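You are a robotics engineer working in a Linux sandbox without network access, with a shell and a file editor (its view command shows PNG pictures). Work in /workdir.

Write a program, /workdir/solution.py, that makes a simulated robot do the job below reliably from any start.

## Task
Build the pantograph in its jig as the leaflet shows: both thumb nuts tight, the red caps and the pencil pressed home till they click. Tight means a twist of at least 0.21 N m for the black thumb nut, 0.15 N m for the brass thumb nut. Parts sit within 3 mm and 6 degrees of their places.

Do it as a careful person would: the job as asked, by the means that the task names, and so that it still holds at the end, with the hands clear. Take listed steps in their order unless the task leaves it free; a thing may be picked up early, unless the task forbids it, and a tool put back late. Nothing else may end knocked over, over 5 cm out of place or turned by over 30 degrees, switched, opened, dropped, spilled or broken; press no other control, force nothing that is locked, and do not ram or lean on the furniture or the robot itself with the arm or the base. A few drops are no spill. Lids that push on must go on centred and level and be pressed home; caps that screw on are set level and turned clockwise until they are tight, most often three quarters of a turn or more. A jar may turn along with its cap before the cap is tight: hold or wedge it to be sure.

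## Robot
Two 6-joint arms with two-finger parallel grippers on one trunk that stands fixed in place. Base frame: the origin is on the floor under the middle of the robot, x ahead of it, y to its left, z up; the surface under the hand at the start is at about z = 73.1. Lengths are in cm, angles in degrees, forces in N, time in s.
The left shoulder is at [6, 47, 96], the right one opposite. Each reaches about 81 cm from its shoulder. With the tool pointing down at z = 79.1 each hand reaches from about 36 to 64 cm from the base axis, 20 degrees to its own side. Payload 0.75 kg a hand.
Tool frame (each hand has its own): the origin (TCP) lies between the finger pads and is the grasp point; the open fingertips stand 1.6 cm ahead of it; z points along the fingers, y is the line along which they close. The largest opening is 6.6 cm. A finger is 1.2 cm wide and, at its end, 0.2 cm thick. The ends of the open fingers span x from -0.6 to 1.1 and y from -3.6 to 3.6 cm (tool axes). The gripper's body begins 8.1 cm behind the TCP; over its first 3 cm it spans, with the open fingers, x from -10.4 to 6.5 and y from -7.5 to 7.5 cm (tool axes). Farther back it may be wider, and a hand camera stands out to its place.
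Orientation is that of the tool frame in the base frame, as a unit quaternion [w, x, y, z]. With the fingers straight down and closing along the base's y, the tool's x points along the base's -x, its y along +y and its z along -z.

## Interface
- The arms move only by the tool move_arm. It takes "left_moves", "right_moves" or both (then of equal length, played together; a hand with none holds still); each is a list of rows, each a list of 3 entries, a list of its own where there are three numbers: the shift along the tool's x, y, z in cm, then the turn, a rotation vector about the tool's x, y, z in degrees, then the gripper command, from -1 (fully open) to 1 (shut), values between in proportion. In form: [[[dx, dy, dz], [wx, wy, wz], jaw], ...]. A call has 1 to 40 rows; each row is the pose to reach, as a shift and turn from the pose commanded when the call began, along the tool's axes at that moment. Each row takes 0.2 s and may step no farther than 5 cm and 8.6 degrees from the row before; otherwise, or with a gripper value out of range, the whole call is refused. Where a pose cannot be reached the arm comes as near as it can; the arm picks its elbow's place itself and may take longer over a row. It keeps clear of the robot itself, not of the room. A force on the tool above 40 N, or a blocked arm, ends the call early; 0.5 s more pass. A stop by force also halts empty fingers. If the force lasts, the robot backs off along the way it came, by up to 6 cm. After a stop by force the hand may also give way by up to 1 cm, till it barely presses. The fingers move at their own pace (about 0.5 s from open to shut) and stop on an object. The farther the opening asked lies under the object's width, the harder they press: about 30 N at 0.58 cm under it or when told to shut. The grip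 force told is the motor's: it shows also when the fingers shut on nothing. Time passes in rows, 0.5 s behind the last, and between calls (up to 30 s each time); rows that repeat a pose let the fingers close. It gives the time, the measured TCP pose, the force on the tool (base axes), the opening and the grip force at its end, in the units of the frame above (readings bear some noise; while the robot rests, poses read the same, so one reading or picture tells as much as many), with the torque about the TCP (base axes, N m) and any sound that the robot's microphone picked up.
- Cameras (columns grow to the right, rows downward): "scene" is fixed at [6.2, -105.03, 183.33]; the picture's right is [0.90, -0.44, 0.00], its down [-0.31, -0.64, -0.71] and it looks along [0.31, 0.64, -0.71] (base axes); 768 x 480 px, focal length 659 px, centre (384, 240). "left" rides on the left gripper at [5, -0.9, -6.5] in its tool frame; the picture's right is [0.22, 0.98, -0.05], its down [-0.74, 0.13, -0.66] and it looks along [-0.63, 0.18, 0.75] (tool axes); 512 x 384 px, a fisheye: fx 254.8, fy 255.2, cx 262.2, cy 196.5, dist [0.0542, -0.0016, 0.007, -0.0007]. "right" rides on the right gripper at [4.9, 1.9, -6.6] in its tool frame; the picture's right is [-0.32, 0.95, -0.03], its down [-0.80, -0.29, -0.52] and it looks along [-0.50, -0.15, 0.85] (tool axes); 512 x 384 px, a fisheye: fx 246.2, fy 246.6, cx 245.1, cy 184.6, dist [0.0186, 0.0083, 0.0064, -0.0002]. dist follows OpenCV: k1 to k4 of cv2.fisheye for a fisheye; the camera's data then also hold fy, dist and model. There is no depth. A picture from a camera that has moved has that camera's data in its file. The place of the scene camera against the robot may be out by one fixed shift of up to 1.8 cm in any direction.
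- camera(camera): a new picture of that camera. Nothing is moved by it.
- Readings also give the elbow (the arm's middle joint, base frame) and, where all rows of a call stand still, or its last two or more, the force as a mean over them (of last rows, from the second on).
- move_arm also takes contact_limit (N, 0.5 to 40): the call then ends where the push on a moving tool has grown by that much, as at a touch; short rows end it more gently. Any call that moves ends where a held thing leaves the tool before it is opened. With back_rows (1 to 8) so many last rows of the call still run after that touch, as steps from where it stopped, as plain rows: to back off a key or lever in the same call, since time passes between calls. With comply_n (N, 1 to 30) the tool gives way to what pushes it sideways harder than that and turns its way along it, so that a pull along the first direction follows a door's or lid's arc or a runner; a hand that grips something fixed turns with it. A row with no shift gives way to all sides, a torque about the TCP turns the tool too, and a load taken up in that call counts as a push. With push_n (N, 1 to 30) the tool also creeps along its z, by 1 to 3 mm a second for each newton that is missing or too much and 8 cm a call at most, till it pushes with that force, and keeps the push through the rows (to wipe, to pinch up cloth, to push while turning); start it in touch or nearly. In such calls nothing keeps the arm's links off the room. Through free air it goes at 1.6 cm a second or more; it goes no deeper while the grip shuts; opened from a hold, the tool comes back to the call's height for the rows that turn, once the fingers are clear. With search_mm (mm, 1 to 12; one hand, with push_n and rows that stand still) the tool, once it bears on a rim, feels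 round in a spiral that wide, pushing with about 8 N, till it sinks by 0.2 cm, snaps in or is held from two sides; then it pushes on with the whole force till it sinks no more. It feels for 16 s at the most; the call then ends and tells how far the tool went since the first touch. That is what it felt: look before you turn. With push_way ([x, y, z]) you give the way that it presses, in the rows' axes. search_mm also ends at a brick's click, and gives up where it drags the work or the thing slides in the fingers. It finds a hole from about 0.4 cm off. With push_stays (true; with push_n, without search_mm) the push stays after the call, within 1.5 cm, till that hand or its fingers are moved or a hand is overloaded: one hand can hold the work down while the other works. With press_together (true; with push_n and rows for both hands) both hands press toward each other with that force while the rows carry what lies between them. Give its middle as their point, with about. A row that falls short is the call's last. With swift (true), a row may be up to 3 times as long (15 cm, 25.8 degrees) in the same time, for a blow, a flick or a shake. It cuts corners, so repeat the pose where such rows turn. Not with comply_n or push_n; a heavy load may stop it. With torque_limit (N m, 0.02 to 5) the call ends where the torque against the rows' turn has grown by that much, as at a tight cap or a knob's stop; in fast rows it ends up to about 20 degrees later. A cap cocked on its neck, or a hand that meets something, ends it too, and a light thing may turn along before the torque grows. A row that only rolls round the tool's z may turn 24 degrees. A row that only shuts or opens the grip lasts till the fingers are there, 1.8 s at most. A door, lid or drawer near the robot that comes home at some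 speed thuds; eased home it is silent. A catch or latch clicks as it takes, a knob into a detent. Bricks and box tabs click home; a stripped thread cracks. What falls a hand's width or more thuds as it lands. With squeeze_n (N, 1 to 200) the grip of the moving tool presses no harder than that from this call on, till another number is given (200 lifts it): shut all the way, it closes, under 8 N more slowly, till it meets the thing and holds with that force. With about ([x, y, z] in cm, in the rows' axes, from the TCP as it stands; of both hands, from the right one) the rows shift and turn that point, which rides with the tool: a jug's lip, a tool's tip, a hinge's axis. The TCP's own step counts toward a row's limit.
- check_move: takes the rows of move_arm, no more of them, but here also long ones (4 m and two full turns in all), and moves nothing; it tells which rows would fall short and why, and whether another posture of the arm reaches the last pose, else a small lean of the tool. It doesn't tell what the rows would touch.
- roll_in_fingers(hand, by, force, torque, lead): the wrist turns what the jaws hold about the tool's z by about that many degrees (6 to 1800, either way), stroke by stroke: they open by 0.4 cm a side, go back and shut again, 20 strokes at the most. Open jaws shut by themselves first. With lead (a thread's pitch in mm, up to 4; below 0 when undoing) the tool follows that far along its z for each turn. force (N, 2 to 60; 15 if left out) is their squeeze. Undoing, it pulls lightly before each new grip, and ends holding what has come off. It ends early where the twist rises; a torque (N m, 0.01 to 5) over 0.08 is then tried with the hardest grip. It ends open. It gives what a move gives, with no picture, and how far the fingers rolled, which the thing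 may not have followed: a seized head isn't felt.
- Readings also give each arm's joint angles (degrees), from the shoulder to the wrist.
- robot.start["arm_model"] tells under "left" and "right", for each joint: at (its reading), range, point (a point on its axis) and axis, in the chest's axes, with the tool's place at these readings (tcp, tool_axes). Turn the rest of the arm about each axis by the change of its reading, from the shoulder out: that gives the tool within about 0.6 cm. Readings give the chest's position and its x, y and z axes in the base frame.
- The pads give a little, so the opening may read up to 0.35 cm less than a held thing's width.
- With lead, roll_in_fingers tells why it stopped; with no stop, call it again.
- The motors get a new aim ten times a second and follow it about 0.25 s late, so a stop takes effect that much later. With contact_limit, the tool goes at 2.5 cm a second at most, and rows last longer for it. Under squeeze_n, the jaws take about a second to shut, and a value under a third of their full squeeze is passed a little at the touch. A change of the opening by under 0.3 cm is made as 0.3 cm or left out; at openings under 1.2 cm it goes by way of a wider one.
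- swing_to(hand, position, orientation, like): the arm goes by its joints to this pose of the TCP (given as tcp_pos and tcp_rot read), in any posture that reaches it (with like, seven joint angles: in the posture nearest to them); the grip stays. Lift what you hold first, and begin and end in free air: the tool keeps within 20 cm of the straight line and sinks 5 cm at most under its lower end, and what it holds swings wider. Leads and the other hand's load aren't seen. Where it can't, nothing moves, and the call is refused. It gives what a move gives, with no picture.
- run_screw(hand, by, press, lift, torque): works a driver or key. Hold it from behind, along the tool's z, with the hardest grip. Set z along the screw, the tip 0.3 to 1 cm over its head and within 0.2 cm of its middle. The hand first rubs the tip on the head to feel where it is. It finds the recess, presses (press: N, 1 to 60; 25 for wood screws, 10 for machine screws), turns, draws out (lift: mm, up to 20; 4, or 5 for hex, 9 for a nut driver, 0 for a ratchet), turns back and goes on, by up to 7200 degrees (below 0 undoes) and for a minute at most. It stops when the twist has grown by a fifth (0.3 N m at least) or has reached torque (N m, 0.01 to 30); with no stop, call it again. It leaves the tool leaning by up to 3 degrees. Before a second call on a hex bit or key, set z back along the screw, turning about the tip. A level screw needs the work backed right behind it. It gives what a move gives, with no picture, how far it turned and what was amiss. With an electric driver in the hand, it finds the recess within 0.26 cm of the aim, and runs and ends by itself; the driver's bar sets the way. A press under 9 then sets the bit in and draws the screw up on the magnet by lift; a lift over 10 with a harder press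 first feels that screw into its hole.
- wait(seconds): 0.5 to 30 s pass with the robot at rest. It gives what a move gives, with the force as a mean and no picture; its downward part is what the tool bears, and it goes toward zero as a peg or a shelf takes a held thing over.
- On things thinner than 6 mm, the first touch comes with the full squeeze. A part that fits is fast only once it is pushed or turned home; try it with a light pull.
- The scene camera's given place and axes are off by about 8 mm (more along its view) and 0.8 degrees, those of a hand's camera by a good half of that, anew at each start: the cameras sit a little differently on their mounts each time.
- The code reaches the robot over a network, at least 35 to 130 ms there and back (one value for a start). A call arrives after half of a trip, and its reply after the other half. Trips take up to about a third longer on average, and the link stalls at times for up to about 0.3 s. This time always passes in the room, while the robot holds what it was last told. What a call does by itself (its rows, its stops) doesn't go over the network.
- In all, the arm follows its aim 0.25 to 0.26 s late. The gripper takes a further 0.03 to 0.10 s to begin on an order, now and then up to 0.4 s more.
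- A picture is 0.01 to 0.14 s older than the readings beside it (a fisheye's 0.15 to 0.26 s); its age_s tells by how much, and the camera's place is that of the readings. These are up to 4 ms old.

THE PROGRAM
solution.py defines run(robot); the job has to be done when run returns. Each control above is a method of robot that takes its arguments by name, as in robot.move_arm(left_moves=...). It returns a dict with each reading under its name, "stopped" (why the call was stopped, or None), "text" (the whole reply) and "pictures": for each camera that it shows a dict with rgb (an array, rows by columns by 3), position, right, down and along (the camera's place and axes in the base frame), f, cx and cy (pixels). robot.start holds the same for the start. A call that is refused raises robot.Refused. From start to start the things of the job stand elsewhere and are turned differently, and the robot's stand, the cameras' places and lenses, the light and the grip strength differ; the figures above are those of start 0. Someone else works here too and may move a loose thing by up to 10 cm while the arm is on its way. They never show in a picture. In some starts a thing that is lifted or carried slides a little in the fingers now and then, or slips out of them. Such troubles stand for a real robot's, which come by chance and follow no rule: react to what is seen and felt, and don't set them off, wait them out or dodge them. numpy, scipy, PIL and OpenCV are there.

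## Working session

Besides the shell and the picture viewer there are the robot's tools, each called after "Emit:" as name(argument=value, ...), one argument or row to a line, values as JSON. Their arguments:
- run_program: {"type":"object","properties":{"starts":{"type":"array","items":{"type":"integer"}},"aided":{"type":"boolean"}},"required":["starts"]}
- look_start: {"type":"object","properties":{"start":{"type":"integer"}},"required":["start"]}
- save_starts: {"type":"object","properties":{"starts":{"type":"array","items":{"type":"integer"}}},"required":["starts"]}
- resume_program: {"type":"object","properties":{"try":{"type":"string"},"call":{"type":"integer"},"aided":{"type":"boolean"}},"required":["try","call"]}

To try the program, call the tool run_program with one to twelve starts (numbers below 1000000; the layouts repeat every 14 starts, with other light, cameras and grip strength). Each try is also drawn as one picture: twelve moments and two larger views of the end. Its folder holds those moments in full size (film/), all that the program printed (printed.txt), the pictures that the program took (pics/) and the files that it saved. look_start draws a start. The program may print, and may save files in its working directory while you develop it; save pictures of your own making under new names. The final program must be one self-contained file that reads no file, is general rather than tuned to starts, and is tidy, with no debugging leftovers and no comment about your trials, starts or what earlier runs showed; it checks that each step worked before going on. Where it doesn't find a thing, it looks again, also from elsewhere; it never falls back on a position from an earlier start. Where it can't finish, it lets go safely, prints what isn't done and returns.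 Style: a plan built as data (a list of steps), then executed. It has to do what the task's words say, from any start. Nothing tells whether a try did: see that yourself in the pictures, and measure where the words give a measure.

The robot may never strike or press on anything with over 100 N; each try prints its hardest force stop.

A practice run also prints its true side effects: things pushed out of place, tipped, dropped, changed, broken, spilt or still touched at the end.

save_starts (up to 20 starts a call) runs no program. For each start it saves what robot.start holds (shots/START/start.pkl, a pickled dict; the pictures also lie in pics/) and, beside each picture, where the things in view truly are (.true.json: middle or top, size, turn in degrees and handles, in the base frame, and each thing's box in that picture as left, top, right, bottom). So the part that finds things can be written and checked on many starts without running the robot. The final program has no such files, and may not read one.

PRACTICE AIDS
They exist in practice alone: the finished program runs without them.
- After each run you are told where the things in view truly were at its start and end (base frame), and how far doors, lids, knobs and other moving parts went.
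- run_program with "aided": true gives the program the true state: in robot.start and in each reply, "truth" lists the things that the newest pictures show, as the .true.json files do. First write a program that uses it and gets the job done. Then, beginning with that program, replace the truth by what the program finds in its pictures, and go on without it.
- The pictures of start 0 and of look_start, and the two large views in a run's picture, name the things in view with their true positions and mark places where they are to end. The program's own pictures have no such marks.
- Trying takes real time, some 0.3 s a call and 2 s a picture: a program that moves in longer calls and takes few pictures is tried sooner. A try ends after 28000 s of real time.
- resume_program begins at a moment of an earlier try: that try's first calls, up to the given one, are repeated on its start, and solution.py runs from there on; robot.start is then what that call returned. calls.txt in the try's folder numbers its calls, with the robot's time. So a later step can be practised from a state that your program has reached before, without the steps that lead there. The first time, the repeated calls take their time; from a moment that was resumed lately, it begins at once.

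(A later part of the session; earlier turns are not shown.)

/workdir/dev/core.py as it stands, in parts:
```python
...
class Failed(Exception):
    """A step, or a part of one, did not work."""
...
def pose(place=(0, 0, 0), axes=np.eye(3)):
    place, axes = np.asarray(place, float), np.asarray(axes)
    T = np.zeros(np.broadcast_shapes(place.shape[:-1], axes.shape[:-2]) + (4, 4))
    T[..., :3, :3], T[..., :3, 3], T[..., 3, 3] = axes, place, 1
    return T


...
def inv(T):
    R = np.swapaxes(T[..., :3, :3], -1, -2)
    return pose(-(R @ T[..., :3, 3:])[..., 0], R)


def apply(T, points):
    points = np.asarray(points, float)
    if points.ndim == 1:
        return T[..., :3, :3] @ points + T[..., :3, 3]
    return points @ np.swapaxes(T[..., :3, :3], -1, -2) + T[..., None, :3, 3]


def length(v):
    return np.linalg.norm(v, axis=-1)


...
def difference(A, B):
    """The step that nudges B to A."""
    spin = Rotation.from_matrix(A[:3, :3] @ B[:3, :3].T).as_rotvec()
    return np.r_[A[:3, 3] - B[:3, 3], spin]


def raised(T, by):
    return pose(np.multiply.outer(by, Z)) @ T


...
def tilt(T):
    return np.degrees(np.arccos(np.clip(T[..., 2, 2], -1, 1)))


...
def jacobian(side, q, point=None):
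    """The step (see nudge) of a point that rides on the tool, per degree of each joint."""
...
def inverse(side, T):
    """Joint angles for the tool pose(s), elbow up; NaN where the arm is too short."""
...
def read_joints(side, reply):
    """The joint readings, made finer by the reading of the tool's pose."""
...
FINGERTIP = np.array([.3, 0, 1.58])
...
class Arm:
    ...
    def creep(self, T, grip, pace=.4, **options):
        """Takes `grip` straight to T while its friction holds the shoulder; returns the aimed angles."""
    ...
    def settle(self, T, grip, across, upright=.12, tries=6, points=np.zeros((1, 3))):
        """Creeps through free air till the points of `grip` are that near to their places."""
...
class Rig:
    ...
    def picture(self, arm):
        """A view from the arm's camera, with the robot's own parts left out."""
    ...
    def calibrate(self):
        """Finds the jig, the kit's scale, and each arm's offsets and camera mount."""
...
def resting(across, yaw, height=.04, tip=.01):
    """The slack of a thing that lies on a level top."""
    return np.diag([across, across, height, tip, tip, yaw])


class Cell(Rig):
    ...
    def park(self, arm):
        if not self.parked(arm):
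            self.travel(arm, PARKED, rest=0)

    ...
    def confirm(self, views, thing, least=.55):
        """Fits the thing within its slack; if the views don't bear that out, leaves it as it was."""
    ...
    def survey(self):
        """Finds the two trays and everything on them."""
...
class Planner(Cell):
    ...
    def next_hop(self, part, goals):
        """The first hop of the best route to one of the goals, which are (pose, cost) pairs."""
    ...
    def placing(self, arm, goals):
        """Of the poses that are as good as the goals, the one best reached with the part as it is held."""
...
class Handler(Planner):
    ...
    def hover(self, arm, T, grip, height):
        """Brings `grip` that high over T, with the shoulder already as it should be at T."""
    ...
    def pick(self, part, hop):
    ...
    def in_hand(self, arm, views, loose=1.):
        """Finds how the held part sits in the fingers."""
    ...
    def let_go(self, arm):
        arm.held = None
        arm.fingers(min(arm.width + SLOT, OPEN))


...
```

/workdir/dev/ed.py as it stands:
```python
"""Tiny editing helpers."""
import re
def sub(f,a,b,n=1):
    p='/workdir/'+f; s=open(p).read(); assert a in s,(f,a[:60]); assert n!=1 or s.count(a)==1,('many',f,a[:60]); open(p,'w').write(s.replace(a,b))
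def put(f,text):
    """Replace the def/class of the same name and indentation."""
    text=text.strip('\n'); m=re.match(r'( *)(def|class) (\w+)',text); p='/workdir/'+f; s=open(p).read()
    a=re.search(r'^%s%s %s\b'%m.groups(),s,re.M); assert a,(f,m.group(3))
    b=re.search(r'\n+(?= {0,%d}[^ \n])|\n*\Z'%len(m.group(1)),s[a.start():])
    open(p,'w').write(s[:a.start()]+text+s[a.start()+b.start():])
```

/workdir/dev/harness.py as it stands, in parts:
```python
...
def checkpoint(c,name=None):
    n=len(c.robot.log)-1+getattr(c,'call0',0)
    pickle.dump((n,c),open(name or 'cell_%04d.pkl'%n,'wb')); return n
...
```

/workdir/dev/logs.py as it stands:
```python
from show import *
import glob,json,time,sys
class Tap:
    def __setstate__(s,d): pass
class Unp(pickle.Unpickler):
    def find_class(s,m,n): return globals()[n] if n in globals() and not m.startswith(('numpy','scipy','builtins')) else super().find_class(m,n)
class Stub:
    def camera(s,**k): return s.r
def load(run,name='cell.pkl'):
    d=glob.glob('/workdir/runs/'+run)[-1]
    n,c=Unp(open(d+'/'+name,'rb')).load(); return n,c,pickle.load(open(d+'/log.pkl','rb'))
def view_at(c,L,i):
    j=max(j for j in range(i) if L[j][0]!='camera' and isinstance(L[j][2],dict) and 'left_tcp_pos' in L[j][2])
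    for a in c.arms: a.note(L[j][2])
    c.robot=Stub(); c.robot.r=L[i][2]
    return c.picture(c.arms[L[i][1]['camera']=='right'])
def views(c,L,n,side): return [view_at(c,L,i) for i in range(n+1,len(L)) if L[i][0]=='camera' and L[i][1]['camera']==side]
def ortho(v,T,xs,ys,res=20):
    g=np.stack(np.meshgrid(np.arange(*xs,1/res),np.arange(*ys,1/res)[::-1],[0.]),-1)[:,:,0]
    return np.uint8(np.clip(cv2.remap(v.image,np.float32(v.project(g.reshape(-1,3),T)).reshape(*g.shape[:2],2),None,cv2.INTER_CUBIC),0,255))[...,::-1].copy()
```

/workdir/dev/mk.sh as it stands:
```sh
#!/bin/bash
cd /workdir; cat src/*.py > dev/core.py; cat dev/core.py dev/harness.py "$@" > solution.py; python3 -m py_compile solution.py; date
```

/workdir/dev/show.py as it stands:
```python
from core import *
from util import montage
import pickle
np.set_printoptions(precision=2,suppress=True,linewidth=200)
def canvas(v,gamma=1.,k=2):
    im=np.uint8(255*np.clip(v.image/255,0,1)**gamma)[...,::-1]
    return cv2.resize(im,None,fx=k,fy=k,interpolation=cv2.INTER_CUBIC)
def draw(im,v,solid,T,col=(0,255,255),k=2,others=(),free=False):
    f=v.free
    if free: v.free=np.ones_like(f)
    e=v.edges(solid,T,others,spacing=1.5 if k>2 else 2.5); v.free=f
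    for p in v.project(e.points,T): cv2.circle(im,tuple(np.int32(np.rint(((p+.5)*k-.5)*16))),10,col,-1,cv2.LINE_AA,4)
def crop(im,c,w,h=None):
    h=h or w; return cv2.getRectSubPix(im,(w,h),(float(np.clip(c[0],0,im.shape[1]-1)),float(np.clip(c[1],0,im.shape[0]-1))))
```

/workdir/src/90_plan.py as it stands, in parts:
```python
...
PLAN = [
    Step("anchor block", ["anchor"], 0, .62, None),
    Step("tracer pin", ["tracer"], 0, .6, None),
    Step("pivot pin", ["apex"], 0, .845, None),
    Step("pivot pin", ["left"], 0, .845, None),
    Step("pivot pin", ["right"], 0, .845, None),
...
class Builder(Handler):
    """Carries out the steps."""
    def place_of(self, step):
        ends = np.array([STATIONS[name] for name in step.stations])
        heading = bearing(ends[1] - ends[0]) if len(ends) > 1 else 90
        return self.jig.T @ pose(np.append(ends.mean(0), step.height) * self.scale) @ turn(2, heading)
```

```bash
cd /workdir/dev; python3 - <<'E'
from ed import *
s=open('/workdir/src/90_plan.py').read().rstrip('\n')+'''

    def witness(self, arm, part, anew=True):
        """A view of the part from the hand that works on it, and one from the other hand."""
        other, views = self.other(arm), [self.picture(arm)]
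        if not anew:
            return views + [self.picture(other)]
        points = apply(part.T, part.solid.inner)
        return self.look(other, points, 11 + part.solid.radius, 1, views, skip=[part])

    def insert(self, arm, step, goals):
        """Lowers the held part, peck by peck, till it goes in."""
        part, entry = arm.held, step.entry * self.scale
        lead = .6 * (step.part == "tracer pin")
        play = .1 if len(step.stations) > 1 else .04
        ends = np.outer([-1, 1], X) * max(0, part.solid.high[0] - 1)
        for look in range(5):
            T = self.placing(arm, goals)
            self.hover(arm, raised(T, entry), arm.grip, 1. + lead)
            before = arm.grip
            if not self.in_hand(arm, self.witness(arm, part)):
                print("   in_hand failed", part.match, part.seen)  #D
            print("   grip", difference(arm.grip, before) * [1, 1, 1, 57, 57, 57], "m %.2f" % part.match, "off", difference(part.T, T) * [1, 1, 1, 57, 57, 57], arm.q)  #D
            if length(difference(arm.grip, before)[3:]) > .05:
                continue
            for peck in range(4):
                aim = pose(np.append(self.random.normal(0, play / 2 * (peck > 1), 2), 0)) @ T
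                ok = arm.settle(raised(aim, entry + .3 + lead * (peck == 0)), arm.grip, play, .2, points=ends)
                print("   settled", ok, difference(part.T, raised(T, entry)) * [1, 1, 1, 57, 57, 57], arm.reply[arm.side + "_force"])  #D
                depth = min(entry, .7)
                arm.creep(raised(aim, entry - depth), arm.grip, pace=.2)
                print("   pecked", difference(part.T, raised(T, entry)) * [1, 1, 1, 57, 57, 57], arm.reply[arm.side + "_force"], arm.width)  #D
                if part.T[2, 3] - T[2, 3] < entry - .5 * depth:
                    arm.creep(raised(T, .15 if not step.fasten else .5), arm.grip, pace=.3)
                    print("   down", difference(part.T, T) * [1, 1, 1, 57, 57, 57], arm.reply[arm.side + "_force"])  #D
                    return T
        raise Failed(f"the {part.name} does not go in")

    def inspect(self, arm, part, T):
        """How far the part that was just let go is from its place, as a step."""
        arm.creep(raised(arm.tool, 2.5), np.eye(4))
        part.T, part.slack = raised(T, .15), resting(.07, .1 / part.solid.radius, .3, .1 / part.solid.radius)
        ok = self.confirm(self.witness(arm, part, anew=False), part, .45)
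        print("   seated", ok, "%.2f" % part.match, part.seen, difference(part.T, T) * [1, 1, 1, 57, 57, 57])  #D
        return difference(part.T, T)

    def carry_out(self, step):
        goal = self.place_of(step)
        goals = [(goal, 0)]
        part = min((part for part in self.parts if part.name == step.part and not part.built),
                   key=lambda part: length(part.middle - goal[:3, 3]))
        for _ in range(6):
            hop = self.next_hop(part, goals)
            arm = hop.arm
            if not self.pick(part, hop):
                continue
            print("   picked", arm.side, "w %.2f/%.2f" % (arm.width, hop.width), "m %.2f" % part.match, "lean %d" % (180 - tilt(hop.grasp)), apply(inv(arm.grip), FINGERTIP), apply(hop.grasp, FINGERTIP))  #D
            if hop.to is not None:
                T = self.placing(arm, [(hop.to, 0)])
                self.hover(arm, T, arm.grip, 1.2)
                self.in_hand(arm, [self.picture(arm)])
                arm.settle(raised(T, .1), arm.grip, .3, .1, tries=3)
                self.let_go(arm)
                part.T = pose(np.append(part.T[:2, 3], T[2, 3]), T[:3, :3])
                arm.creep(raised(arm.tool, 2), np.eye(4))
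                self.park(arm)
                continue
            T = self.insert(arm, step, goals)
            self.let_go(arm)
            self.inspect(arm, part, T)
            part.built = True
            return part, arm


'''
open('/workdir/src/90_plan.py','w').write(s)
E
cat > x9.py <<'E'
def main(robot):
    c=Builder(robot)
    c.calibrate(); c.survey()
    for st in PLAN[:9]:
        print(checkpoint(c),st.part,st.stations)
        c.carry_out(st)
    print(checkpoint(c))
E
./mk.sh dev/x9.py
```

```text
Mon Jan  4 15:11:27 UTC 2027
```

Emit:
run_program(
  starts=[7],
  aided=true,
)

```text
start 7: the program ran to its end; ended at 423 s after 211 calls; force stops 0; side effects: pg pin1 is still touched; picture: runs/019_start7/film.png
truly, at the start (base frame, cm): anchor block middle [65.0, -32.8, 75.0], turned -22.0 degrees; tracer pin middle [62.5, -47.2, 75.2], turned -77.0 degrees; pivot pin middle [47.6, -38.6, 75.3], turned 178.0 degrees; pivot pin middle [51.6, -46.3, 75.3], turned 76.0 degrees; pivot pin middle [53.3, -50.6, 75.3], turned -142.0 degrees; anchor bar middle [40.1, 34.7, 74.4], turned 177.0 degrees; pencil bar middle [40.2, 30.9, 75.2], turned 177.0 degrees; short bar middle [32.4, 25.5, 74.4], turned 0.0 degrees; short bar middle [32.9, 20.6, 74.4], turned -8.0 degrees; black thumb nut middle [68.0, -41.7, 74.2], turned 131.0 degrees; brass thumb nut middle [60.2, -40.9, 74.2], turned -113.0 degrees; pivot cap middle [53.1, -37.3, 74.2], turned 94.0 degrees; pivot cap middle [53.2, -41.9, 74.2], turned 13.0 degrees; pivot cap middle [56.1, -48.9, 74.2], turned 153.0 degrees; green pencil middle [69.1, -45.7, 78.3], turned -167.0 degrees; parts board middle [40.4, 27.7, 73.5], turned -94.0 degrees
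truly, at the end (base frame, cm): anchor block middle [43.2, 9.7, 75.3], turned 93.0 degrees; tracer pin middle [44.2, -8.2, 75.6], turned 3.0 degrees; pivot pin middle [47.6, -38.6, 75.3], turned 178.0 degrees; pivot pin middle [65.4, -7.0, 76.3], turned 3.0 degrees; pivot pin middle [53.3, -50.6, 75.3], turned -142.0 degrees; anchor bar middle [40.1, 34.7, 74.4], turned 177.0 degrees; pencil bar middle [40.2, 30.9, 75.2], turned 177.0 degrees; short bar middle [32.9, 20.6, 74.4], turned -8.0 degrees; black thumb nut middle [68.0, -41.7, 74.2], turned 131.0 degrees; brass thumb nut middle [60.1, -40.9, 74.2], turned -113.0 degrees; pivot cap middle [53.1, -37.3, 74.2], turned 94.0 degrees; pivot cap middle [53.1, -41.9, 74.2], turned 13.0 degrees; pivot cap middle [56.1, -48.9, 74.2], turned 153.0 degrees; green pencil middle [69.0, -45.7, 78.3], turned -167.0 degrees; leaflet middle [78.4, 7.5, 85.4], turned -85.0 degrees; parts board middle [40.4, 27.7, 73.5], turned -94.0 degrees
7 -0.58  0.85  0.05] [-2.8, -1.4, -0.9]
   pecked [ 0.18  0.13 -0.15  1.42 -1.81  0.01] [7.4, 5.9, 0.1] 0.48
   settled True [ 0.   -0.04  0.21 -0.58  0.65 -0.08] [-5.4, -4.0, -0.7]
   pecked [ 0.02  0.07 -0.31  1.09 -1.31  0.03] [9.6, 7.5, -2.2] 0.48
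   settled False [-0.02 -0.04  0.3  -0.73  0.83  0.08] [8.6, 6.3, -2.6]
   pecked [ 0.21  0.14  0.04  1.35 -1.81 -0.03] [7.4, 5.5, 1.5] 0.48
   grip [ 0.07 -0.01 -0.15  0.19  2.84 -0.33] m 0.67 off [-0.19 -0.38  1.42 -3.55  4.31  0.1 ] [34.12 65.33 45.87 -0.72 22.55  0.12]
   grip [-0.02 -0.01  0.01 -0.12 -0.2  -0.15] m 0.62 off [-0.22 -0.17  1.17 -2.1   2.76  0.16] [34.23 64.82 48.47 -0.51 18.54  0.34]
   settled True [ 0.   -0.03  0.23 -0.78  0.96  0.05] [5.4, 4.2, -2.7]
   pecked [ 0.25  0.12  0.04  1.87 -2.46 -0.27] [7.4, 4.9, 2.7] 0.48
   settled False [ 0.01 -0.09  0.27 -0.74  0.82  0.01] [0.1, -1.1, -1.6]
   pecked [ 0.29  0.16  0.06  2.14 -3.15  0.03] [9.2, 4.5, 3.1] 0.48
   settled True [-0.01 -0.04  0.16 -0.05  0.55 -0.18] [-6.6, -4.1, -1.9]
   pecked [ 0.31  0.15  0.07  2.43 -3.43 -0.04] [9.3, 6.3, 0.7] 0.48
   settled False [-0.07 -0.06  0.21 -0.47  0.96 -0.31] [-6.6, -5.5, 0.9]
   pecked [ 0.2   0.1  -0.01  1.93 -3.03 -0.02] [6.0, 4.4, 2.2] 0.48
   grip [ 0.11 -0.   -0.15  0.05  3.57 -0.15] m 0.69 off [-0.38 -0.21  1.38 -3.99  5.75  0.25] [34.15 64.63 48.49  0.78 18.68 -0.87]
   grip [ 0.    0.01  0.01  0.36 -0.08 -0.03] m 0.67 off [-0.18 -0.18  1.33 -2.9   3.68 -0.4 ] [34.15 64.15 50.84 -0.09 14.54  0.15]
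   settled False [-0.    0.06  0.27 -0.99  1.14  0.04] [-7.7, -4.5, -0.5]
   pecked [ 0.13  0.18  0.03  2.66 -4.52 -0.6 ] [8.0, 2.3, 2.1] 0.48
   settled False [-0.02 -0.07  0.19 -0.82  1.35  0.01] [-1.1, -1.9, -2.3]
   pecked [ 0.09  0.19  0.03  2.55 -4.32 -0.59] [7.7, 2.2, 1.5] 0.48
   settled True [-0.03 -0.01  0.23 -0.8   1.24  0.3 ] [-7.1, -5.1, -1.4]
   pecked [ 0.04  0.12 -0.08  2.6  -4.39 -0.56] [7.5, 3.0, 0.9] 0.48
   settled False [-0.07  0.06  0.29 -0.84  1.2   0.05] [-5.0, -4.3, -0.5]
   pecked [ 0.05  0.08 -0.04  2.64 -4.7  -0.52] [5.2, 1.5, 0.1] 0.48
Traceback (most recent call last):
  File "solution.py", line 1565, in run
    try: main(tap)
         ~~~~^^^^^
  File "solution.py", line 1584, in main
    c.carry_out(st)
    ~~~~~~~~~~~^^^^
  File "solution.py", line 1535, in carry_out
    T = self.insert(arm, step, goals)
  File "solution.py", line 1504, in insert
    raise Failed(f"the {part.name} does not go in")
<run_path>.Failed: the pivot pin does not go in
cpu 17 calls 211
```

```bash
cd /workdir; head -34 runs/019_start7/printed.txt
```

```text
73 anchor block ['anchor']
   picked right w 0.71/0.71 m 0.73 lean 40 [-0.35  0.02  1.88] [-0.42  0.    1.99]
   grip [ 0.01 -0.   -0.03 -0.62  1.32  0.97] m 0.74 off [-0.17 -0.37  0.86 -3.17  1.95  0.01] [ 48.58  67.49  39.02  36.89  51.12 -63.06]
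   settled False [ 0.07 -0.02  0.35 -1.77  1.18  0.03] [4.4, 4.4, -1.5]
   pecked [-0.02  0.05 -0.4  -0.59  0.67  0.08] [6.4, 6.9, -2.2] 0.71
   down [-0.07 -0.01  0.09 -0.6   0.93 -0.09] [9.5, 8.5, -2.7]
   seated True 0.70 201 [-0.02  0.    0.03  0.55 -0.27 -0.25]
99 tracer pin ['tracer']
   picked right w 0.46/0.53 m 0.69 lean 4 [ 0.08 -0.02  1.78] [ 0.08 -0.02  1.79]
   grip [-0.11  0.02  0.1  -0.67 -2.04  0.74] m 0.59 off [-0.02  0.06  1.96  0.52  1.42 -0.67] [ 44.59  49.75  63.17   3.19  64.04 -35.49]
   settled True [-0.   -0.01  0.9  -0.23  0.11 -0.13] [-3.4, -4.1, -2.2]
   pecked [ 0.05  0.05 -0.36  1.09 -1.18 -0.28] [5.1, 6.1, 0.7] 0.46
   down [ 0.05  0.05  0.23  1.09 -1.17 -0.28] [4.1, 3.6, -0.5]
   seated True 0.64 120 [ 0.07 -0.01  0.04 -0.4  -1.57  0.16]
118 pivot pin ['apex']
   picked right w 0.48/0.60 m 0.80 lean 50 [-0.27  0.59  1.93] [-0.24  0.64  2.01]
   grip [-0.03  0.05  0.02  0.89 -0.02 -0.61] m 0.74 off [-0.34 -0.13  1.22 -2.64  1.95 -0.37] [34.71 65.34 45.95 -3.74 22.87  2.71]
   settled True [ 0.01 -0.03  0.3  -0.73  0.76  0.  ] [-8.5, -5.6, -1.6]
   pecked [ 0.26  0.22  0.07  1.45 -1.9   0.1 ] [6.9, 3.9, 2.2] 0.48
   settled True [ 0.03 -0.02  0.37 -0.58  0.85  0.05] [-2.8, -1.4, -0.9]
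   pecked [ 0.18  0.13 -0.15  1.42 -1.81  0.01] [7.4, 5.9, 0.1] 0.48
   settled True [ 0.   -0.04  0.21 -0.58  0.65 -0.08] [-5.4, -4.0, -0.7]
   pecked [ 0.02  0.07 -0.31  1.09 -1.31  0.03] [9.6, 7.5, -2.2] 0.48
   settled False [-0.02 -0.04  0.3  -0.73  0.83  0.08] [8.6, 6.3, -2.6]
   pecked [ 0.21  0.14  0.04  1.35 -1.81 -0.03] [7.4, 5.5, 1.5] 0.48
   grip [ 0.07 -0.01 -0.15  0.19  2.84 -0.33] m 0.67 off [-0.19 -0.38  1.42 -3.55  4.31  0.1 ] [34.12 65.33 45.87 -0.72 22.55  0.12]
   grip [-0.02 -0.01  0.01 -0.12 -0.2  -0.15] m 0.62 off [-0.22 -0.17  1.17 -2.1   2.76  0.16] [34.23 64.82 48.47 -0.51 18.54  0.34]
   settled True [ 0.   -0.03  0.23 -0.78  0.96  0.05] [5.4, 4.2, -2.7]
   pecked [ 0.25  0.12  0.04  1.87 -2.46 -0.27] [7.4, 4.9, 2.7] 0.48
   settled False [ 0.01 -0.09  0.27 -0.74  0.82  0.01] [0.1, -1.1, -1.6]
   pecked [ 0.29  0.16  0.06  2.14 -3.15  0.03] [9.2, 4.5, 3.1] 0.48
   settled True [-0.01 -0.04  0.16 -0.05  0.55 -0.18] [-6.6, -4.1, -1.9]
   pecked [ 0.31  0.15  0.07  2.43 -3.43 -0.04] [9.3, 6.3, 0.7] 0.48
   settled False [-0.07 -0.06  0.21 -0.47  0.96 -0.31] [-6.6, -5.5, 0.9]
```

```bash
cd /workdir/dev; cat > lag.py <<'E'
from logs import *
def track(L,side):
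    aim=None; out=[]; q0=read_joints(side,L[0][2])
    for i,(n,k,r) in enumerate(L):
        if n=='swing_to' and k['hand']==side: aim=pose(k['position'],Rotation.from_quat(np.roll(k['orientation'],-1)).as_matrix()); q0=read_joints(side,r)
        elif n=='move_arm' and side+'_moves' in k:
            m=k[side+'_moves'][-1]; aim=aim@pose(m[0],Rotation.from_rotvec(m[1],degrees=True).as_matrix())
            q=read_joints(side,r); qa=inverse(side,aim)
            tau=np.degrees(jacobian(side,q)).T@np.r_[np.array(r[side+'_force'])/100,r[side+'_ft_torque']]
            out.append((i,len(k[side+'_moves']),q,q-q0,qa,tau)); q0=q
    return out
if __name__=='__main__':
    L=pickle.load(open(glob.glob('../runs/'+sys.argv[1]+'/log.pkl')[0],'rb'))
    for i,n,q,dq,qa,tau in track(L,'right'):
        if int(sys.argv[2])<=i<=int(sys.argv[3]): print(i,n,'dq',' '.join('%5.2f'%x for x in dq[[0,1,2,4]]),'| lag',' '.join('%5.2f'%x for x in (q-qa)[[0,1,2,4,3]]),'| tau',' '.join('%5.2f'%x for x in tau[[0,1,2,4]]))
E
python3 lag.py '019*' 128 175
```

```text
130 1 dq -0.41 -0.10  1.43 -2.92 | lag  0.14  1.83  0.15  0.56 -0.21 | tau  0.37 -0.61 -2.32 -1.37
131 1 dq -0.03 -0.01  0.49 -0.80 | lag  0.17  1.92  0.38  0.31 -0.89 | tau  0.60  0.21 -0.60 -0.49
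132 1 dq -0.04  0.07 -0.10 -0.01 | lag  0.11  2.00  1.07  0.35 -0.42 | tau -0.02  1.90  2.06  1.02
133 1 dq  0.01  0.02 -0.48  0.10 | lag  0.05  1.95  0.88  0.02 -0.73 | tau -0.19  2.71  3.02  1.44
134 1 dq -0.01 -0.03  0.05  0.19 | lag  0.07  1.90  0.69  0.08 -0.74 | tau  0.02  2.83  3.08  1.46
135 6 dq -0.05 -0.27  3.02 -6.19 | lag  0.01  1.64 -0.52  0.78  0.30 | tau -0.37 -2.67 -2.59 -0.98
136 2 dq -0.00  0.28 -2.91  5.19 | lag -0.05  2.21  0.15  0.32  0.16 | tau  0.37  2.12  2.68  1.31
137 1 dq -0.00 -0.02 -0.19  0.83 | lag -0.08  1.91  0.70  0.06 -0.20 | tau -0.29  2.69  3.07  1.47
138 1 dq -0.00 -0.02 -0.01  0.27 | lag -0.14  1.91 -0.09  0.37 -0.08 | tau  0.30  0.97  0.92  0.32
139 6 dq  0.00 -0.26  3.52 -6.60 | lag -0.12  1.66 -0.42  0.72  0.44 | tau  0.64 -1.57 -2.23 -0.97
140 2 dq -0.00  0.21 -2.63  5.01 | lag -0.06  2.14  0.66 -0.24 -0.00 | tau -0.26  1.52  1.65  0.74
141 1 dq  0.00  0.05 -0.49  1.02 | lag -0.10  1.98  0.82 -0.24 -0.52 | tau  0.11  2.20  2.61  1.24
142 1 dq -0.00 -0.05  0.09 -0.02 | lag -0.15  1.88  1.12 -0.59 -0.74 | tau -1.04  1.09  0.15 -0.13
143 1 dq  0.06  0.05 -0.09  0.02 | lag -0.11  1.98  1.02 -0.51 -0.95 | tau -0.28  1.51  1.78  0.81
144 5 dq -0.04 -0.25  3.10 -5.41 | lag  0.04  1.66 -0.09  0.47 -0.06 | tau  0.70 -0.56 -2.10 -1.10
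145 2 dq -0.01  0.19 -2.02  4.09 | lag -0.03  2.11  1.45 -0.96 -0.37 | tau -0.05  2.45  1.60  0.39
146 2 dq  0.01  0.03 -0.68  1.16 | lag -0.05  1.96  1.52 -0.73 -0.40 | tau -0.01  3.10  3.11  1.40
147 1 dq -0.01  0.05 -0.29  0.45 | lag -0.04  1.98  1.48 -0.50 -0.10 | tau  0.02  3.25  3.09  1.36
148 1 dq  0.01  0.01 -0.46  0.54 | lag -0.04  1.94  1.25 -0.13  0.63 | tau  0.40  2.30  2.64  1.25
149 1 dq  0.00 -0.04  0.05 -0.14 | lag  0.05  1.89  0.89 -0.02 -0.43 | tau  0.02  0.64 -0.30 -0.30
150 1 dq  0.00 -0.04  0.10 -0.20 | lag -0.03  1.89  0.60  0.03 -0.43 | tau  0.38  0.06 -1.47 -0.96
151 6 dq -0.02 -0.35  3.19 -6.22 | lag -0.04  1.57 -0.11  0.73 -0.07 | tau  0.36 -2.45 -2.68 -1.08
152 8 dq -0.07  0.47 -4.78  9.32 | lag -0.30  0.31  1.03  0.13  0.29 | tau -0.79  2.05  3.93  2.45
156 9 dq  0.11 -0.50  2.60 -4.01 | lag -0.05  0.51  1.02  0.21 -0.58 | tau -0.18 -0.48  2.29  1.82
160 1 dq -0.01 -0.14  1.23 -2.69 | lag -0.04  1.81  0.16  0.28  0.81 | tau  0.98 -0.72 -2.09 -1.11
161 1 dq -0.00 -0.04  0.51 -0.90 | lag -0.01  1.90  0.27  0.05  0.43 | tau -0.87 -0.36 -2.17 -1.18
162 1 dq  0.02  0.02  0.05 -0.29 | lag -0.04  1.97  0.96 -0.09  0.03 | tau  0.37  0.91 -0.39 -0.27
163 5 dq  0.00 -0.40  3.88 -7.83 | lag  0.01  1.53 -0.35  0.61 -1.01 | tau  0.01 -3.27 -3.14 -1.16
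164 1 dq  0.06  0.16 -2.11  5.37 | lag -0.13  2.10  1.44 -0.85 -0.67 | tau -0.14  2.50  1.70  0.49
165 2 dq -0.01  0.05 -0.91  1.40 | lag  0.04  1.99  1.29 -0.48 -0.54 | tau -0.18  1.88  2.31  1.01
166 1 dq -0.02  0.03 -0.27  0.33 | lag  0.06  1.97  1.30 -0.51 -0.16 | tau  0.31  2.16  2.54  1.11
167 1 dq -0.06 -0.01 -0.01  0.11 | lag  0.02  1.94  1.47 -0.64  0.20 | tau  0.59  1.53  1.63  0.67
168 1 dq -0.01  0.01 -0.26  0.30 | lag -0.12  1.95  1.29 -0.40  0.02 | tau  0.20  2.81  2.80  1.18
169 1 dq -0.00 -0.04  0.05 -0.01 | lag -0.18  1.91  1.13 -0.25 -0.19 | tau -0.77  1.36  0.92  0.43
170 5 dq -0.00 -0.26  4.04 -8.71 | lag -0.11  1.66 -0.30  0.63  0.23 | tau -0.97 -3.81 -3.67 -1.38
171 2 dq -0.00  0.20 -3.31  7.42 | lag -0.15  2.14  1.15 -0.40  0.14 | tau  0.16  2.62  2.64  1.12
172 5 dq -0.01 -0.27  3.69 -8.13 | lag -0.07  1.64 -0.10 -0.02 -0.15 | tau  0.09 -2.33 -2.99 -1.16
173 2 dq -0.00  0.22 -3.28  7.52 | lag -0.25  2.16  1.32 -0.81 -0.42 | tau -0.17  2.45  2.57  1.09
174 1 dq  0.00  0.02 -1.13  1.90 | lag -0.27  1.97  1.01 -0.22  0.36 | tau  0.19  2.10  2.47  1.09
175 1 dq  0.08 -0.07  0.39 -0.30 | lag -0.19  1.87  0.70 -0.36 -0.00 | tau -0.50 -0.29 -2.16 -1.15
```

```bash
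cd /workdir; python3 - <<'E'
import pickle,numpy as np
L=pickle.load(open('runs/019_start7/log.pkl','rb'))
print(L[0][2]['arm_model']['right']['range'])
E
cat dev/x3.py dev/x4.py; for r in 006_start0 007_start5; do echo $r; cut -c1-170 runs/$r/printed.txt | head -24; done
```

```text
[[-175.0, 175.0], [-104.0, 70.0], [0.0, 0.0], [2.0, 178.0], [-175.0, 175.0], [-105.0, 126.0], [-175.0, 175.0]]
def main(robot):
    L=Arm(robot,'left'); R=Arm(robot,'right')
    L.swing([35,30,95],DOWN)
    R.swing([45,-30,88],lean('right',[45,-30,88],0))
    R.jaw=1
    for (p,th) in (([50,-19,80],0),([57,-4,80],45),([52,9,80],55)):
        R.go(np.array(p)+[0,0,3],lean('right',p,th))
        for z in [79,77,76,75,74,73,72,71,70,69,67,65]:
            R.go([p[0],p[1],z],step=1); 
            print('    ',R.q()-ik('right',*R.cmd,R.q()),tau('right',R.last))
            if z in(77,75,73,70,67): R.pic(tag=str(z))
            if R.last['stopped'] or 'out of reach' in R.last['text'] or np.linalg.norm(R.last['right_force'])>32: break
        R.pic(tag='end')
        if th>50:
            R.play([R.cmd]*10,push_n=20,push_way=(R.cmd[1].T@[0,0,-1]).tolist()); R.pic(tag='push'); R.pic('scene')
        R.go([p[0],p[1],84])
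    R.swing([52,9,86],lean('right',[52,9,0],55))
    for q1 in(62,66,68,69,70,71,72):
        print(q1,robot.check_move(right_moves=R.rows([fk('right',[45,q1,38,0,5,0])]))['text'])
def main(robot):
    L=Arm(robot,'left'); R=Arm(robot,'right')
    L.swing([35,30,95],DOWN); R.verbose=False
    def show(w,q):
        r=R.last; extra=[l[:150] for l in r['text'].split('\n') if not l.startswith(('left_','right_','clock','chest')) and 'joints allow' not in l]
        print(w,np.array(q),R.q()-q,R.pose()[0],R.pose()[0]-fk('right',q)[0],r['right_force'],extra)
    def sw(q):
        q=np.array(q,float); R.swing(*fk('right',q),like=np.insert(q,2,0).tolist()); show('sw',q); R.qc=q
    def jm(q):
        q=np.array(q,float); n=int(np.ceil(np.abs(q-R.qc).sum()/3.))+0
        P=[fk('right',R.qc+(q-R.qc)*t) for t in np.arange(1,n+1)/n]
        for i in range(0,n,40): R.play(P[i:i+40])
        R.qc=q; show('jm',q)
    sw([30,0,80,0,60,0])
    for q in ([30,0,50,0,20,0],[30,0,30,0,-20,0],[-145,0,30,0,-20,0],[-145,-65,30,0,-30,0],[-145,-65,3,0,-30,0],[-145,-88,3,0,-40,0]):
        jm(q)
    R.pic(); R.pic('scene')
    q=np.array([-145,-88,3,0,-40,0.])
    for j,d in [(1,-1)]*3+[(0,1),(0,-1),(4,-1),(4,-1),(4,1),(4,1),(2,1),(2,1),(2,1),(2,-1),(2,-1),(2,-1),(2,-.8),(1,1),(1,1),(1,1),(1,1),(1,1),(1,1),(3,5),(3,5)]:
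        q[j]+=d; jm(q)
    for j,d in [(1,-2)]*5+[(0,.3)]*2:
        q[j]+=d; sw(q)
    R.pic(); R.pic('scene')
006_start0
swing left 2.4 None p [34.95 29.89 94.01] err [-0.05 -0.11 -0.99] [ 1.03  1.6  -0.11] F [7.3, -4.7, 0.8] q [ 30.6   1.5 111.7   0.   68.7  30.5] w 6.59 []
swing right 3.9 None p [ 44.47 -30.36  87.64] err [-0.53 -0.36 -0.36] [-0.37  1.21 -0.01] F [-8.6, -4.1, 0.3] q [23.4 20.5 98.2  0.1 62.6 -0.3] w 6.59 []
move right 5.5 None p [ 49.6  -19.47  82.36] err [-0.4  -0.47 -0.64] [-0.33  0.74 -0.17] F [-10.9, -6.4, 1.2] q [32.2 41.7 72.1  0.1 67.1 -0.1] w 0.0 []
move right 6.9 None p [ 49.96 -19.15  78.81] err [-0.04 -0.15 -0.19] [-0.1   0.33 -0.2 ] F [2.5, 1.9, 3.3] q [32.3 45.6 72.1  0.1 62.6 -0.1] w 0.0 []
     [-0.17  0.3  -0.1   0.1   0.11 -0.1 ] [ 0.13 -2.08 -1.76  0.02 -0.44  0.01]
move right 7.9 None p [ 49.97 -19.15  76.88] err [-0.03 -0.15 -0.12] [-0.06  0.22 -0.2 ] F [1.9, 1.6, 2.6] q [32.3 47.5 72.5  0.1 60.2 -0.2] w 0.0 []
     [-0.17  0.14  0.01  0.1   0.04 -0.2 ] [ 0.18 -1.66 -1.37  0.01 -0.33 -0.01]
move right 8.8 None p [ 49.95 -19.15  75.82] err [-0.05 -0.15 -0.18] [-0.1   0.33 -0.2 ] F [1.4, 2.2, 2.2] q [32.3 48.7 72.5  0.1 59.2 -0.2] w 0.0 []
     [-0.17  0.26 -0.02  0.1   0.16 -0.2 ] [ 0.6  -1.43 -1.21  0.16 -0.28 -0.02]
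move right 9.6 None p [ 49.98 -19.13  75.8 ] err [-0.02 -0.13  0.8 ] [-0.06  0.22 -0.06] F [-5.1, -3.5, 17.0] q [32.3 48.7 72.5  0.2 59.  -0.2] w 0.0 []
     [-0.17 -0.86  0.02  0.2   1.04 -0.2 ] [-0.16 -7.07 -1.62 -0.01  1.78  0.04]
move right 10.5 None p [ 50.01 -19.12  75.8 ] err [ 0.01 -0.12  1.8 ] [ 0.11  0.03 -0.06] F [-12.9, -10.4, 30.1] q [32.3 48.7 72.5  0.2 58.9 -0.2] w 0.0 []
     [-0.17 -2.01  0.12  0.2   1.98 -0.2 ] [ -1.   -11.54  -1.05  -0.31   4.12   0.02]
move right 12.0 None p [ 49.12 -19.56  80.97] err [-0.88 -0.56 -3.03] [-1.67  2.86 -0.06] F [-1.0, -0.7, -4.5] q [32.4 43.8 71.1  0.1 68.5 -0.1] w 0.0 []
move right 14.0 None p [56.49 -4.66 81.9 ] err [-0.51 -0.66 -1.1 ] [-1.15  1.5  -0.23] F [-10.2, -7.7, 2.2] q [40.  48.1 72.1 -0.1 16.7  0.2] w 0.0 []
move right 15.4 None p [56.52 -4.49 77.93] err [-0.48 -0.49 -1.07] [-1.14  1.16 -0.31] F [-8.8, -8.9, 3.5] q [40.1 52.9 71.4 -0.9 12.4  1. ] w 0.0 []
     [-0.04  0.42  0.78 -0.9   0.5   1.  ] [-0.77  0.14  2.76 -0.01  1.52  0.03]
move right 16.4 None p [56.48 -4.49 75.95] err [-0.52 -0.49 -1.05] [-1.02  1.16 -0.24] F [-8.0, -7.1, 4.2] q [40.2 55.3 70.8 -0.8 10.5  0.9] w 0.0 []
     [ 0.06  0.37  0.75 -0.8   0.48  0.9 ] [-0.18 -0.45  2.03  0.04  1.16  0.04]
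move right 17.4 None p [56.54 -4.43 75.28] err [-0.46 -0.43 -0.72] [-0.99  1.06 -0.25] F [-9.5, -8.9, 6.3] q [40.2 56.3 70.4 -1.1  9.7  1.1] w 0.0 []
     [ 0.06  0.1   0.74 -1.1   0.56  1.1 ] [-0.47 -1.25  2.05  0.04  1.23  0.06]
move right 18.2 None p [56.82 -4.18 75.26] err [-0.18 -0.18  0.26] [-0.39  0.35 -0.12] F [-11.0, -12.0, 11.3] q [40.2 56.9 69.7 -1.   8.9  1. ] w 0.0 []
     [ 0.06 -0.61  0.51 -1.    0.6   1.  ] [-1.42 -3.9   1.14 -0.02  0.98  0.04]
move right 19.4 stopped in row 1 (right hand): the force on the tool passed its limit at 40 N (the readings are from after the stop); the commanded pose is now the measur
007_start5
swing left 1.8 None p [34.93 29.94 93.99] err [-0.07 -0.06 -1.01] [0.92 1.72 0.11] F [6.8, -4.1, -0.7] q [ 30.5   1.5 111.8   0.1  68.7  30.5] w 6.61 []
swing right 3.0 None p [ 48.21 -22.71 113.41] err [ 0.31  0.1  -2.49] [-1.6   3.19 -0.54] F [0.7, 0.2, -3.4] q [30.   2.1 80.8 -0.3 60.6  0.7] w 6.61 []
     [ 0.   2.1  0.8 -0.3  0.6  0.7]
swing right 4.6 None p [ 49.24 -22.01 149.75] err [ 1.88  1.11 -2.37] [-1.72  2.78 -0.02] F [0.2, 0.1, -3.3] q [30.   1.9 50.7  0.1 20.7 -0.2] w 6.61 []
     [ 0.   1.9  0.7  0.1  0.7 -0.2]
swing right 6.0 None p [ 19.93 -38.98 174.06] err [ 1.43  0.81 -0.39] [-1.07  1.48 -0.26] F [-0.9, -1.1, -6.7] q [29.8 -9.2 30.5 -0.8 -9.4  0.5] w 6.61 []
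     [-0.2  0.8  0.5 -0.8  0.6  0.5]
swing right 8.4 None p [ 14.99 -59.74 174.2 ] err [ 0.71 -0.92 -0.25] [0.76 0.72 0.34] F [3.0, -3.1, 14.9] q [-54.9  -9.1  29.9  -0.7  -9.8   0.8] w 6.61 []
     [ 0.1  0.9 -0.1 -0.7  0.2  0.8]
swing right 11.0 None p [ -6.74 -56.05 174.2 ] err [-0.92 -0.77 -0.25] [ 0.56 -0.78  0.2 ] F [1.4, 0.3, -7.9] q [-144.5   -9.2   30.1    0.4   -9.8   -0.8] w 6.61 []
     [ 0.5  0.8  0.1  0.4  0.2 -0.8]
swing right 12.5 None p [ 42.26 -21.74 161.6 ] err [ 0.27  0.06 -0.16] [-0.14  0.17 -0.14] F [1.6, -0.4, 4.4] q [-145.2  -43.2   19.2    0.1  -28.2   -0.2] w 6.61 []
     [-0.2 -8.2 16.2  0.1 -8.2 -0.2]
swing right 13.7 None p [ 64.45  -6.15 127.03] err [ 0.2   0.06 -0.47] [-0.05  0.28 -0.18] F [2.0, 0.5, 2.7] q [-145.   -65.1    2.5   -0.4  -29.6    0.5] w 6.61 []
     [ 0.  -0.1 -0.5 -0.4  0.4  0.5]
refused it found no way there; nothing moved
     [ 0.  22.9 -0.5 -0.4 10.4  0.5]
Traceback (most recent call last):
  File "solution.py", line 57, in run
    try: main(robot)
```

```bash
cd /workdir && wc -l src/* dev/*.py
```

```text
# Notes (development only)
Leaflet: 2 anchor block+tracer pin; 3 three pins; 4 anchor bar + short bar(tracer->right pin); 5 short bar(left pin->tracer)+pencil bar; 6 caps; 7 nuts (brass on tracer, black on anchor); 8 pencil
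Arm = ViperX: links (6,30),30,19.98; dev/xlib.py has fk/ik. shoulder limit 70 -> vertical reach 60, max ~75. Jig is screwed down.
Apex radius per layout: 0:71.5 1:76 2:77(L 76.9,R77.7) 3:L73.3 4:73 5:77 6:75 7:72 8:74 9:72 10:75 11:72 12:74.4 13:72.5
Overhead posture is BLOCKED (arm near body at q1<-93.5): not usable. Far apex ideas: tilted pin insertion, fingertip grips, press via held nut.
    23 src/00_head.py
   132 src/10_geometry.py
   259 src/20_solids.py
   258 src/30_vision.py
   179 src/40_arm.py
   134 src/50_rig.py
   284 src/60_cell.py
    96 src/70_planner.py
    72 src/80_handling.py
   104 src/90_plan.py
    26 dev/col1.py
  1541 dev/core.py
    18 dev/crops.py
    14 dev/data.py
    10 dev/ed.py
    37 dev/fing1.py
    44 dev/fit1.py
    29 dev/fit2.py
    55 dev/fit3.py
    62 dev/fit3b.py
    37 dev/harness.py
    46 dev/jigpos.py
    19 dev/kin1.py
    33 dev/kin2.py
    23 dev/kin3.py
    15 dev/kp.py
    15 dev/lag.py
    20 dev/logs.py
    30 dev/models.py
     9 dev/mont.py
    11 dev/palm1.py
    21 dev/palm2.py
     9 dev/plot.py
    11 dev/rack1.py
    14 dev/show.py
    13 dev/t1.py
    24 dev/t2.py
    14 dev/t3.py
    30 dev/t4.py
    21 dev/util.py
   126 dev/vis.py
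    21 dev/x2.py
    19 dev/x3.py
    23 dev/x4.py
    43 dev/x5.py
    18 dev/x6.py
    18 dev/x7.py
     8 dev/x8.py
     7 dev/x9.py
    82 dev/xlib.py
    20 dev/ylib.py
  4177 total
```

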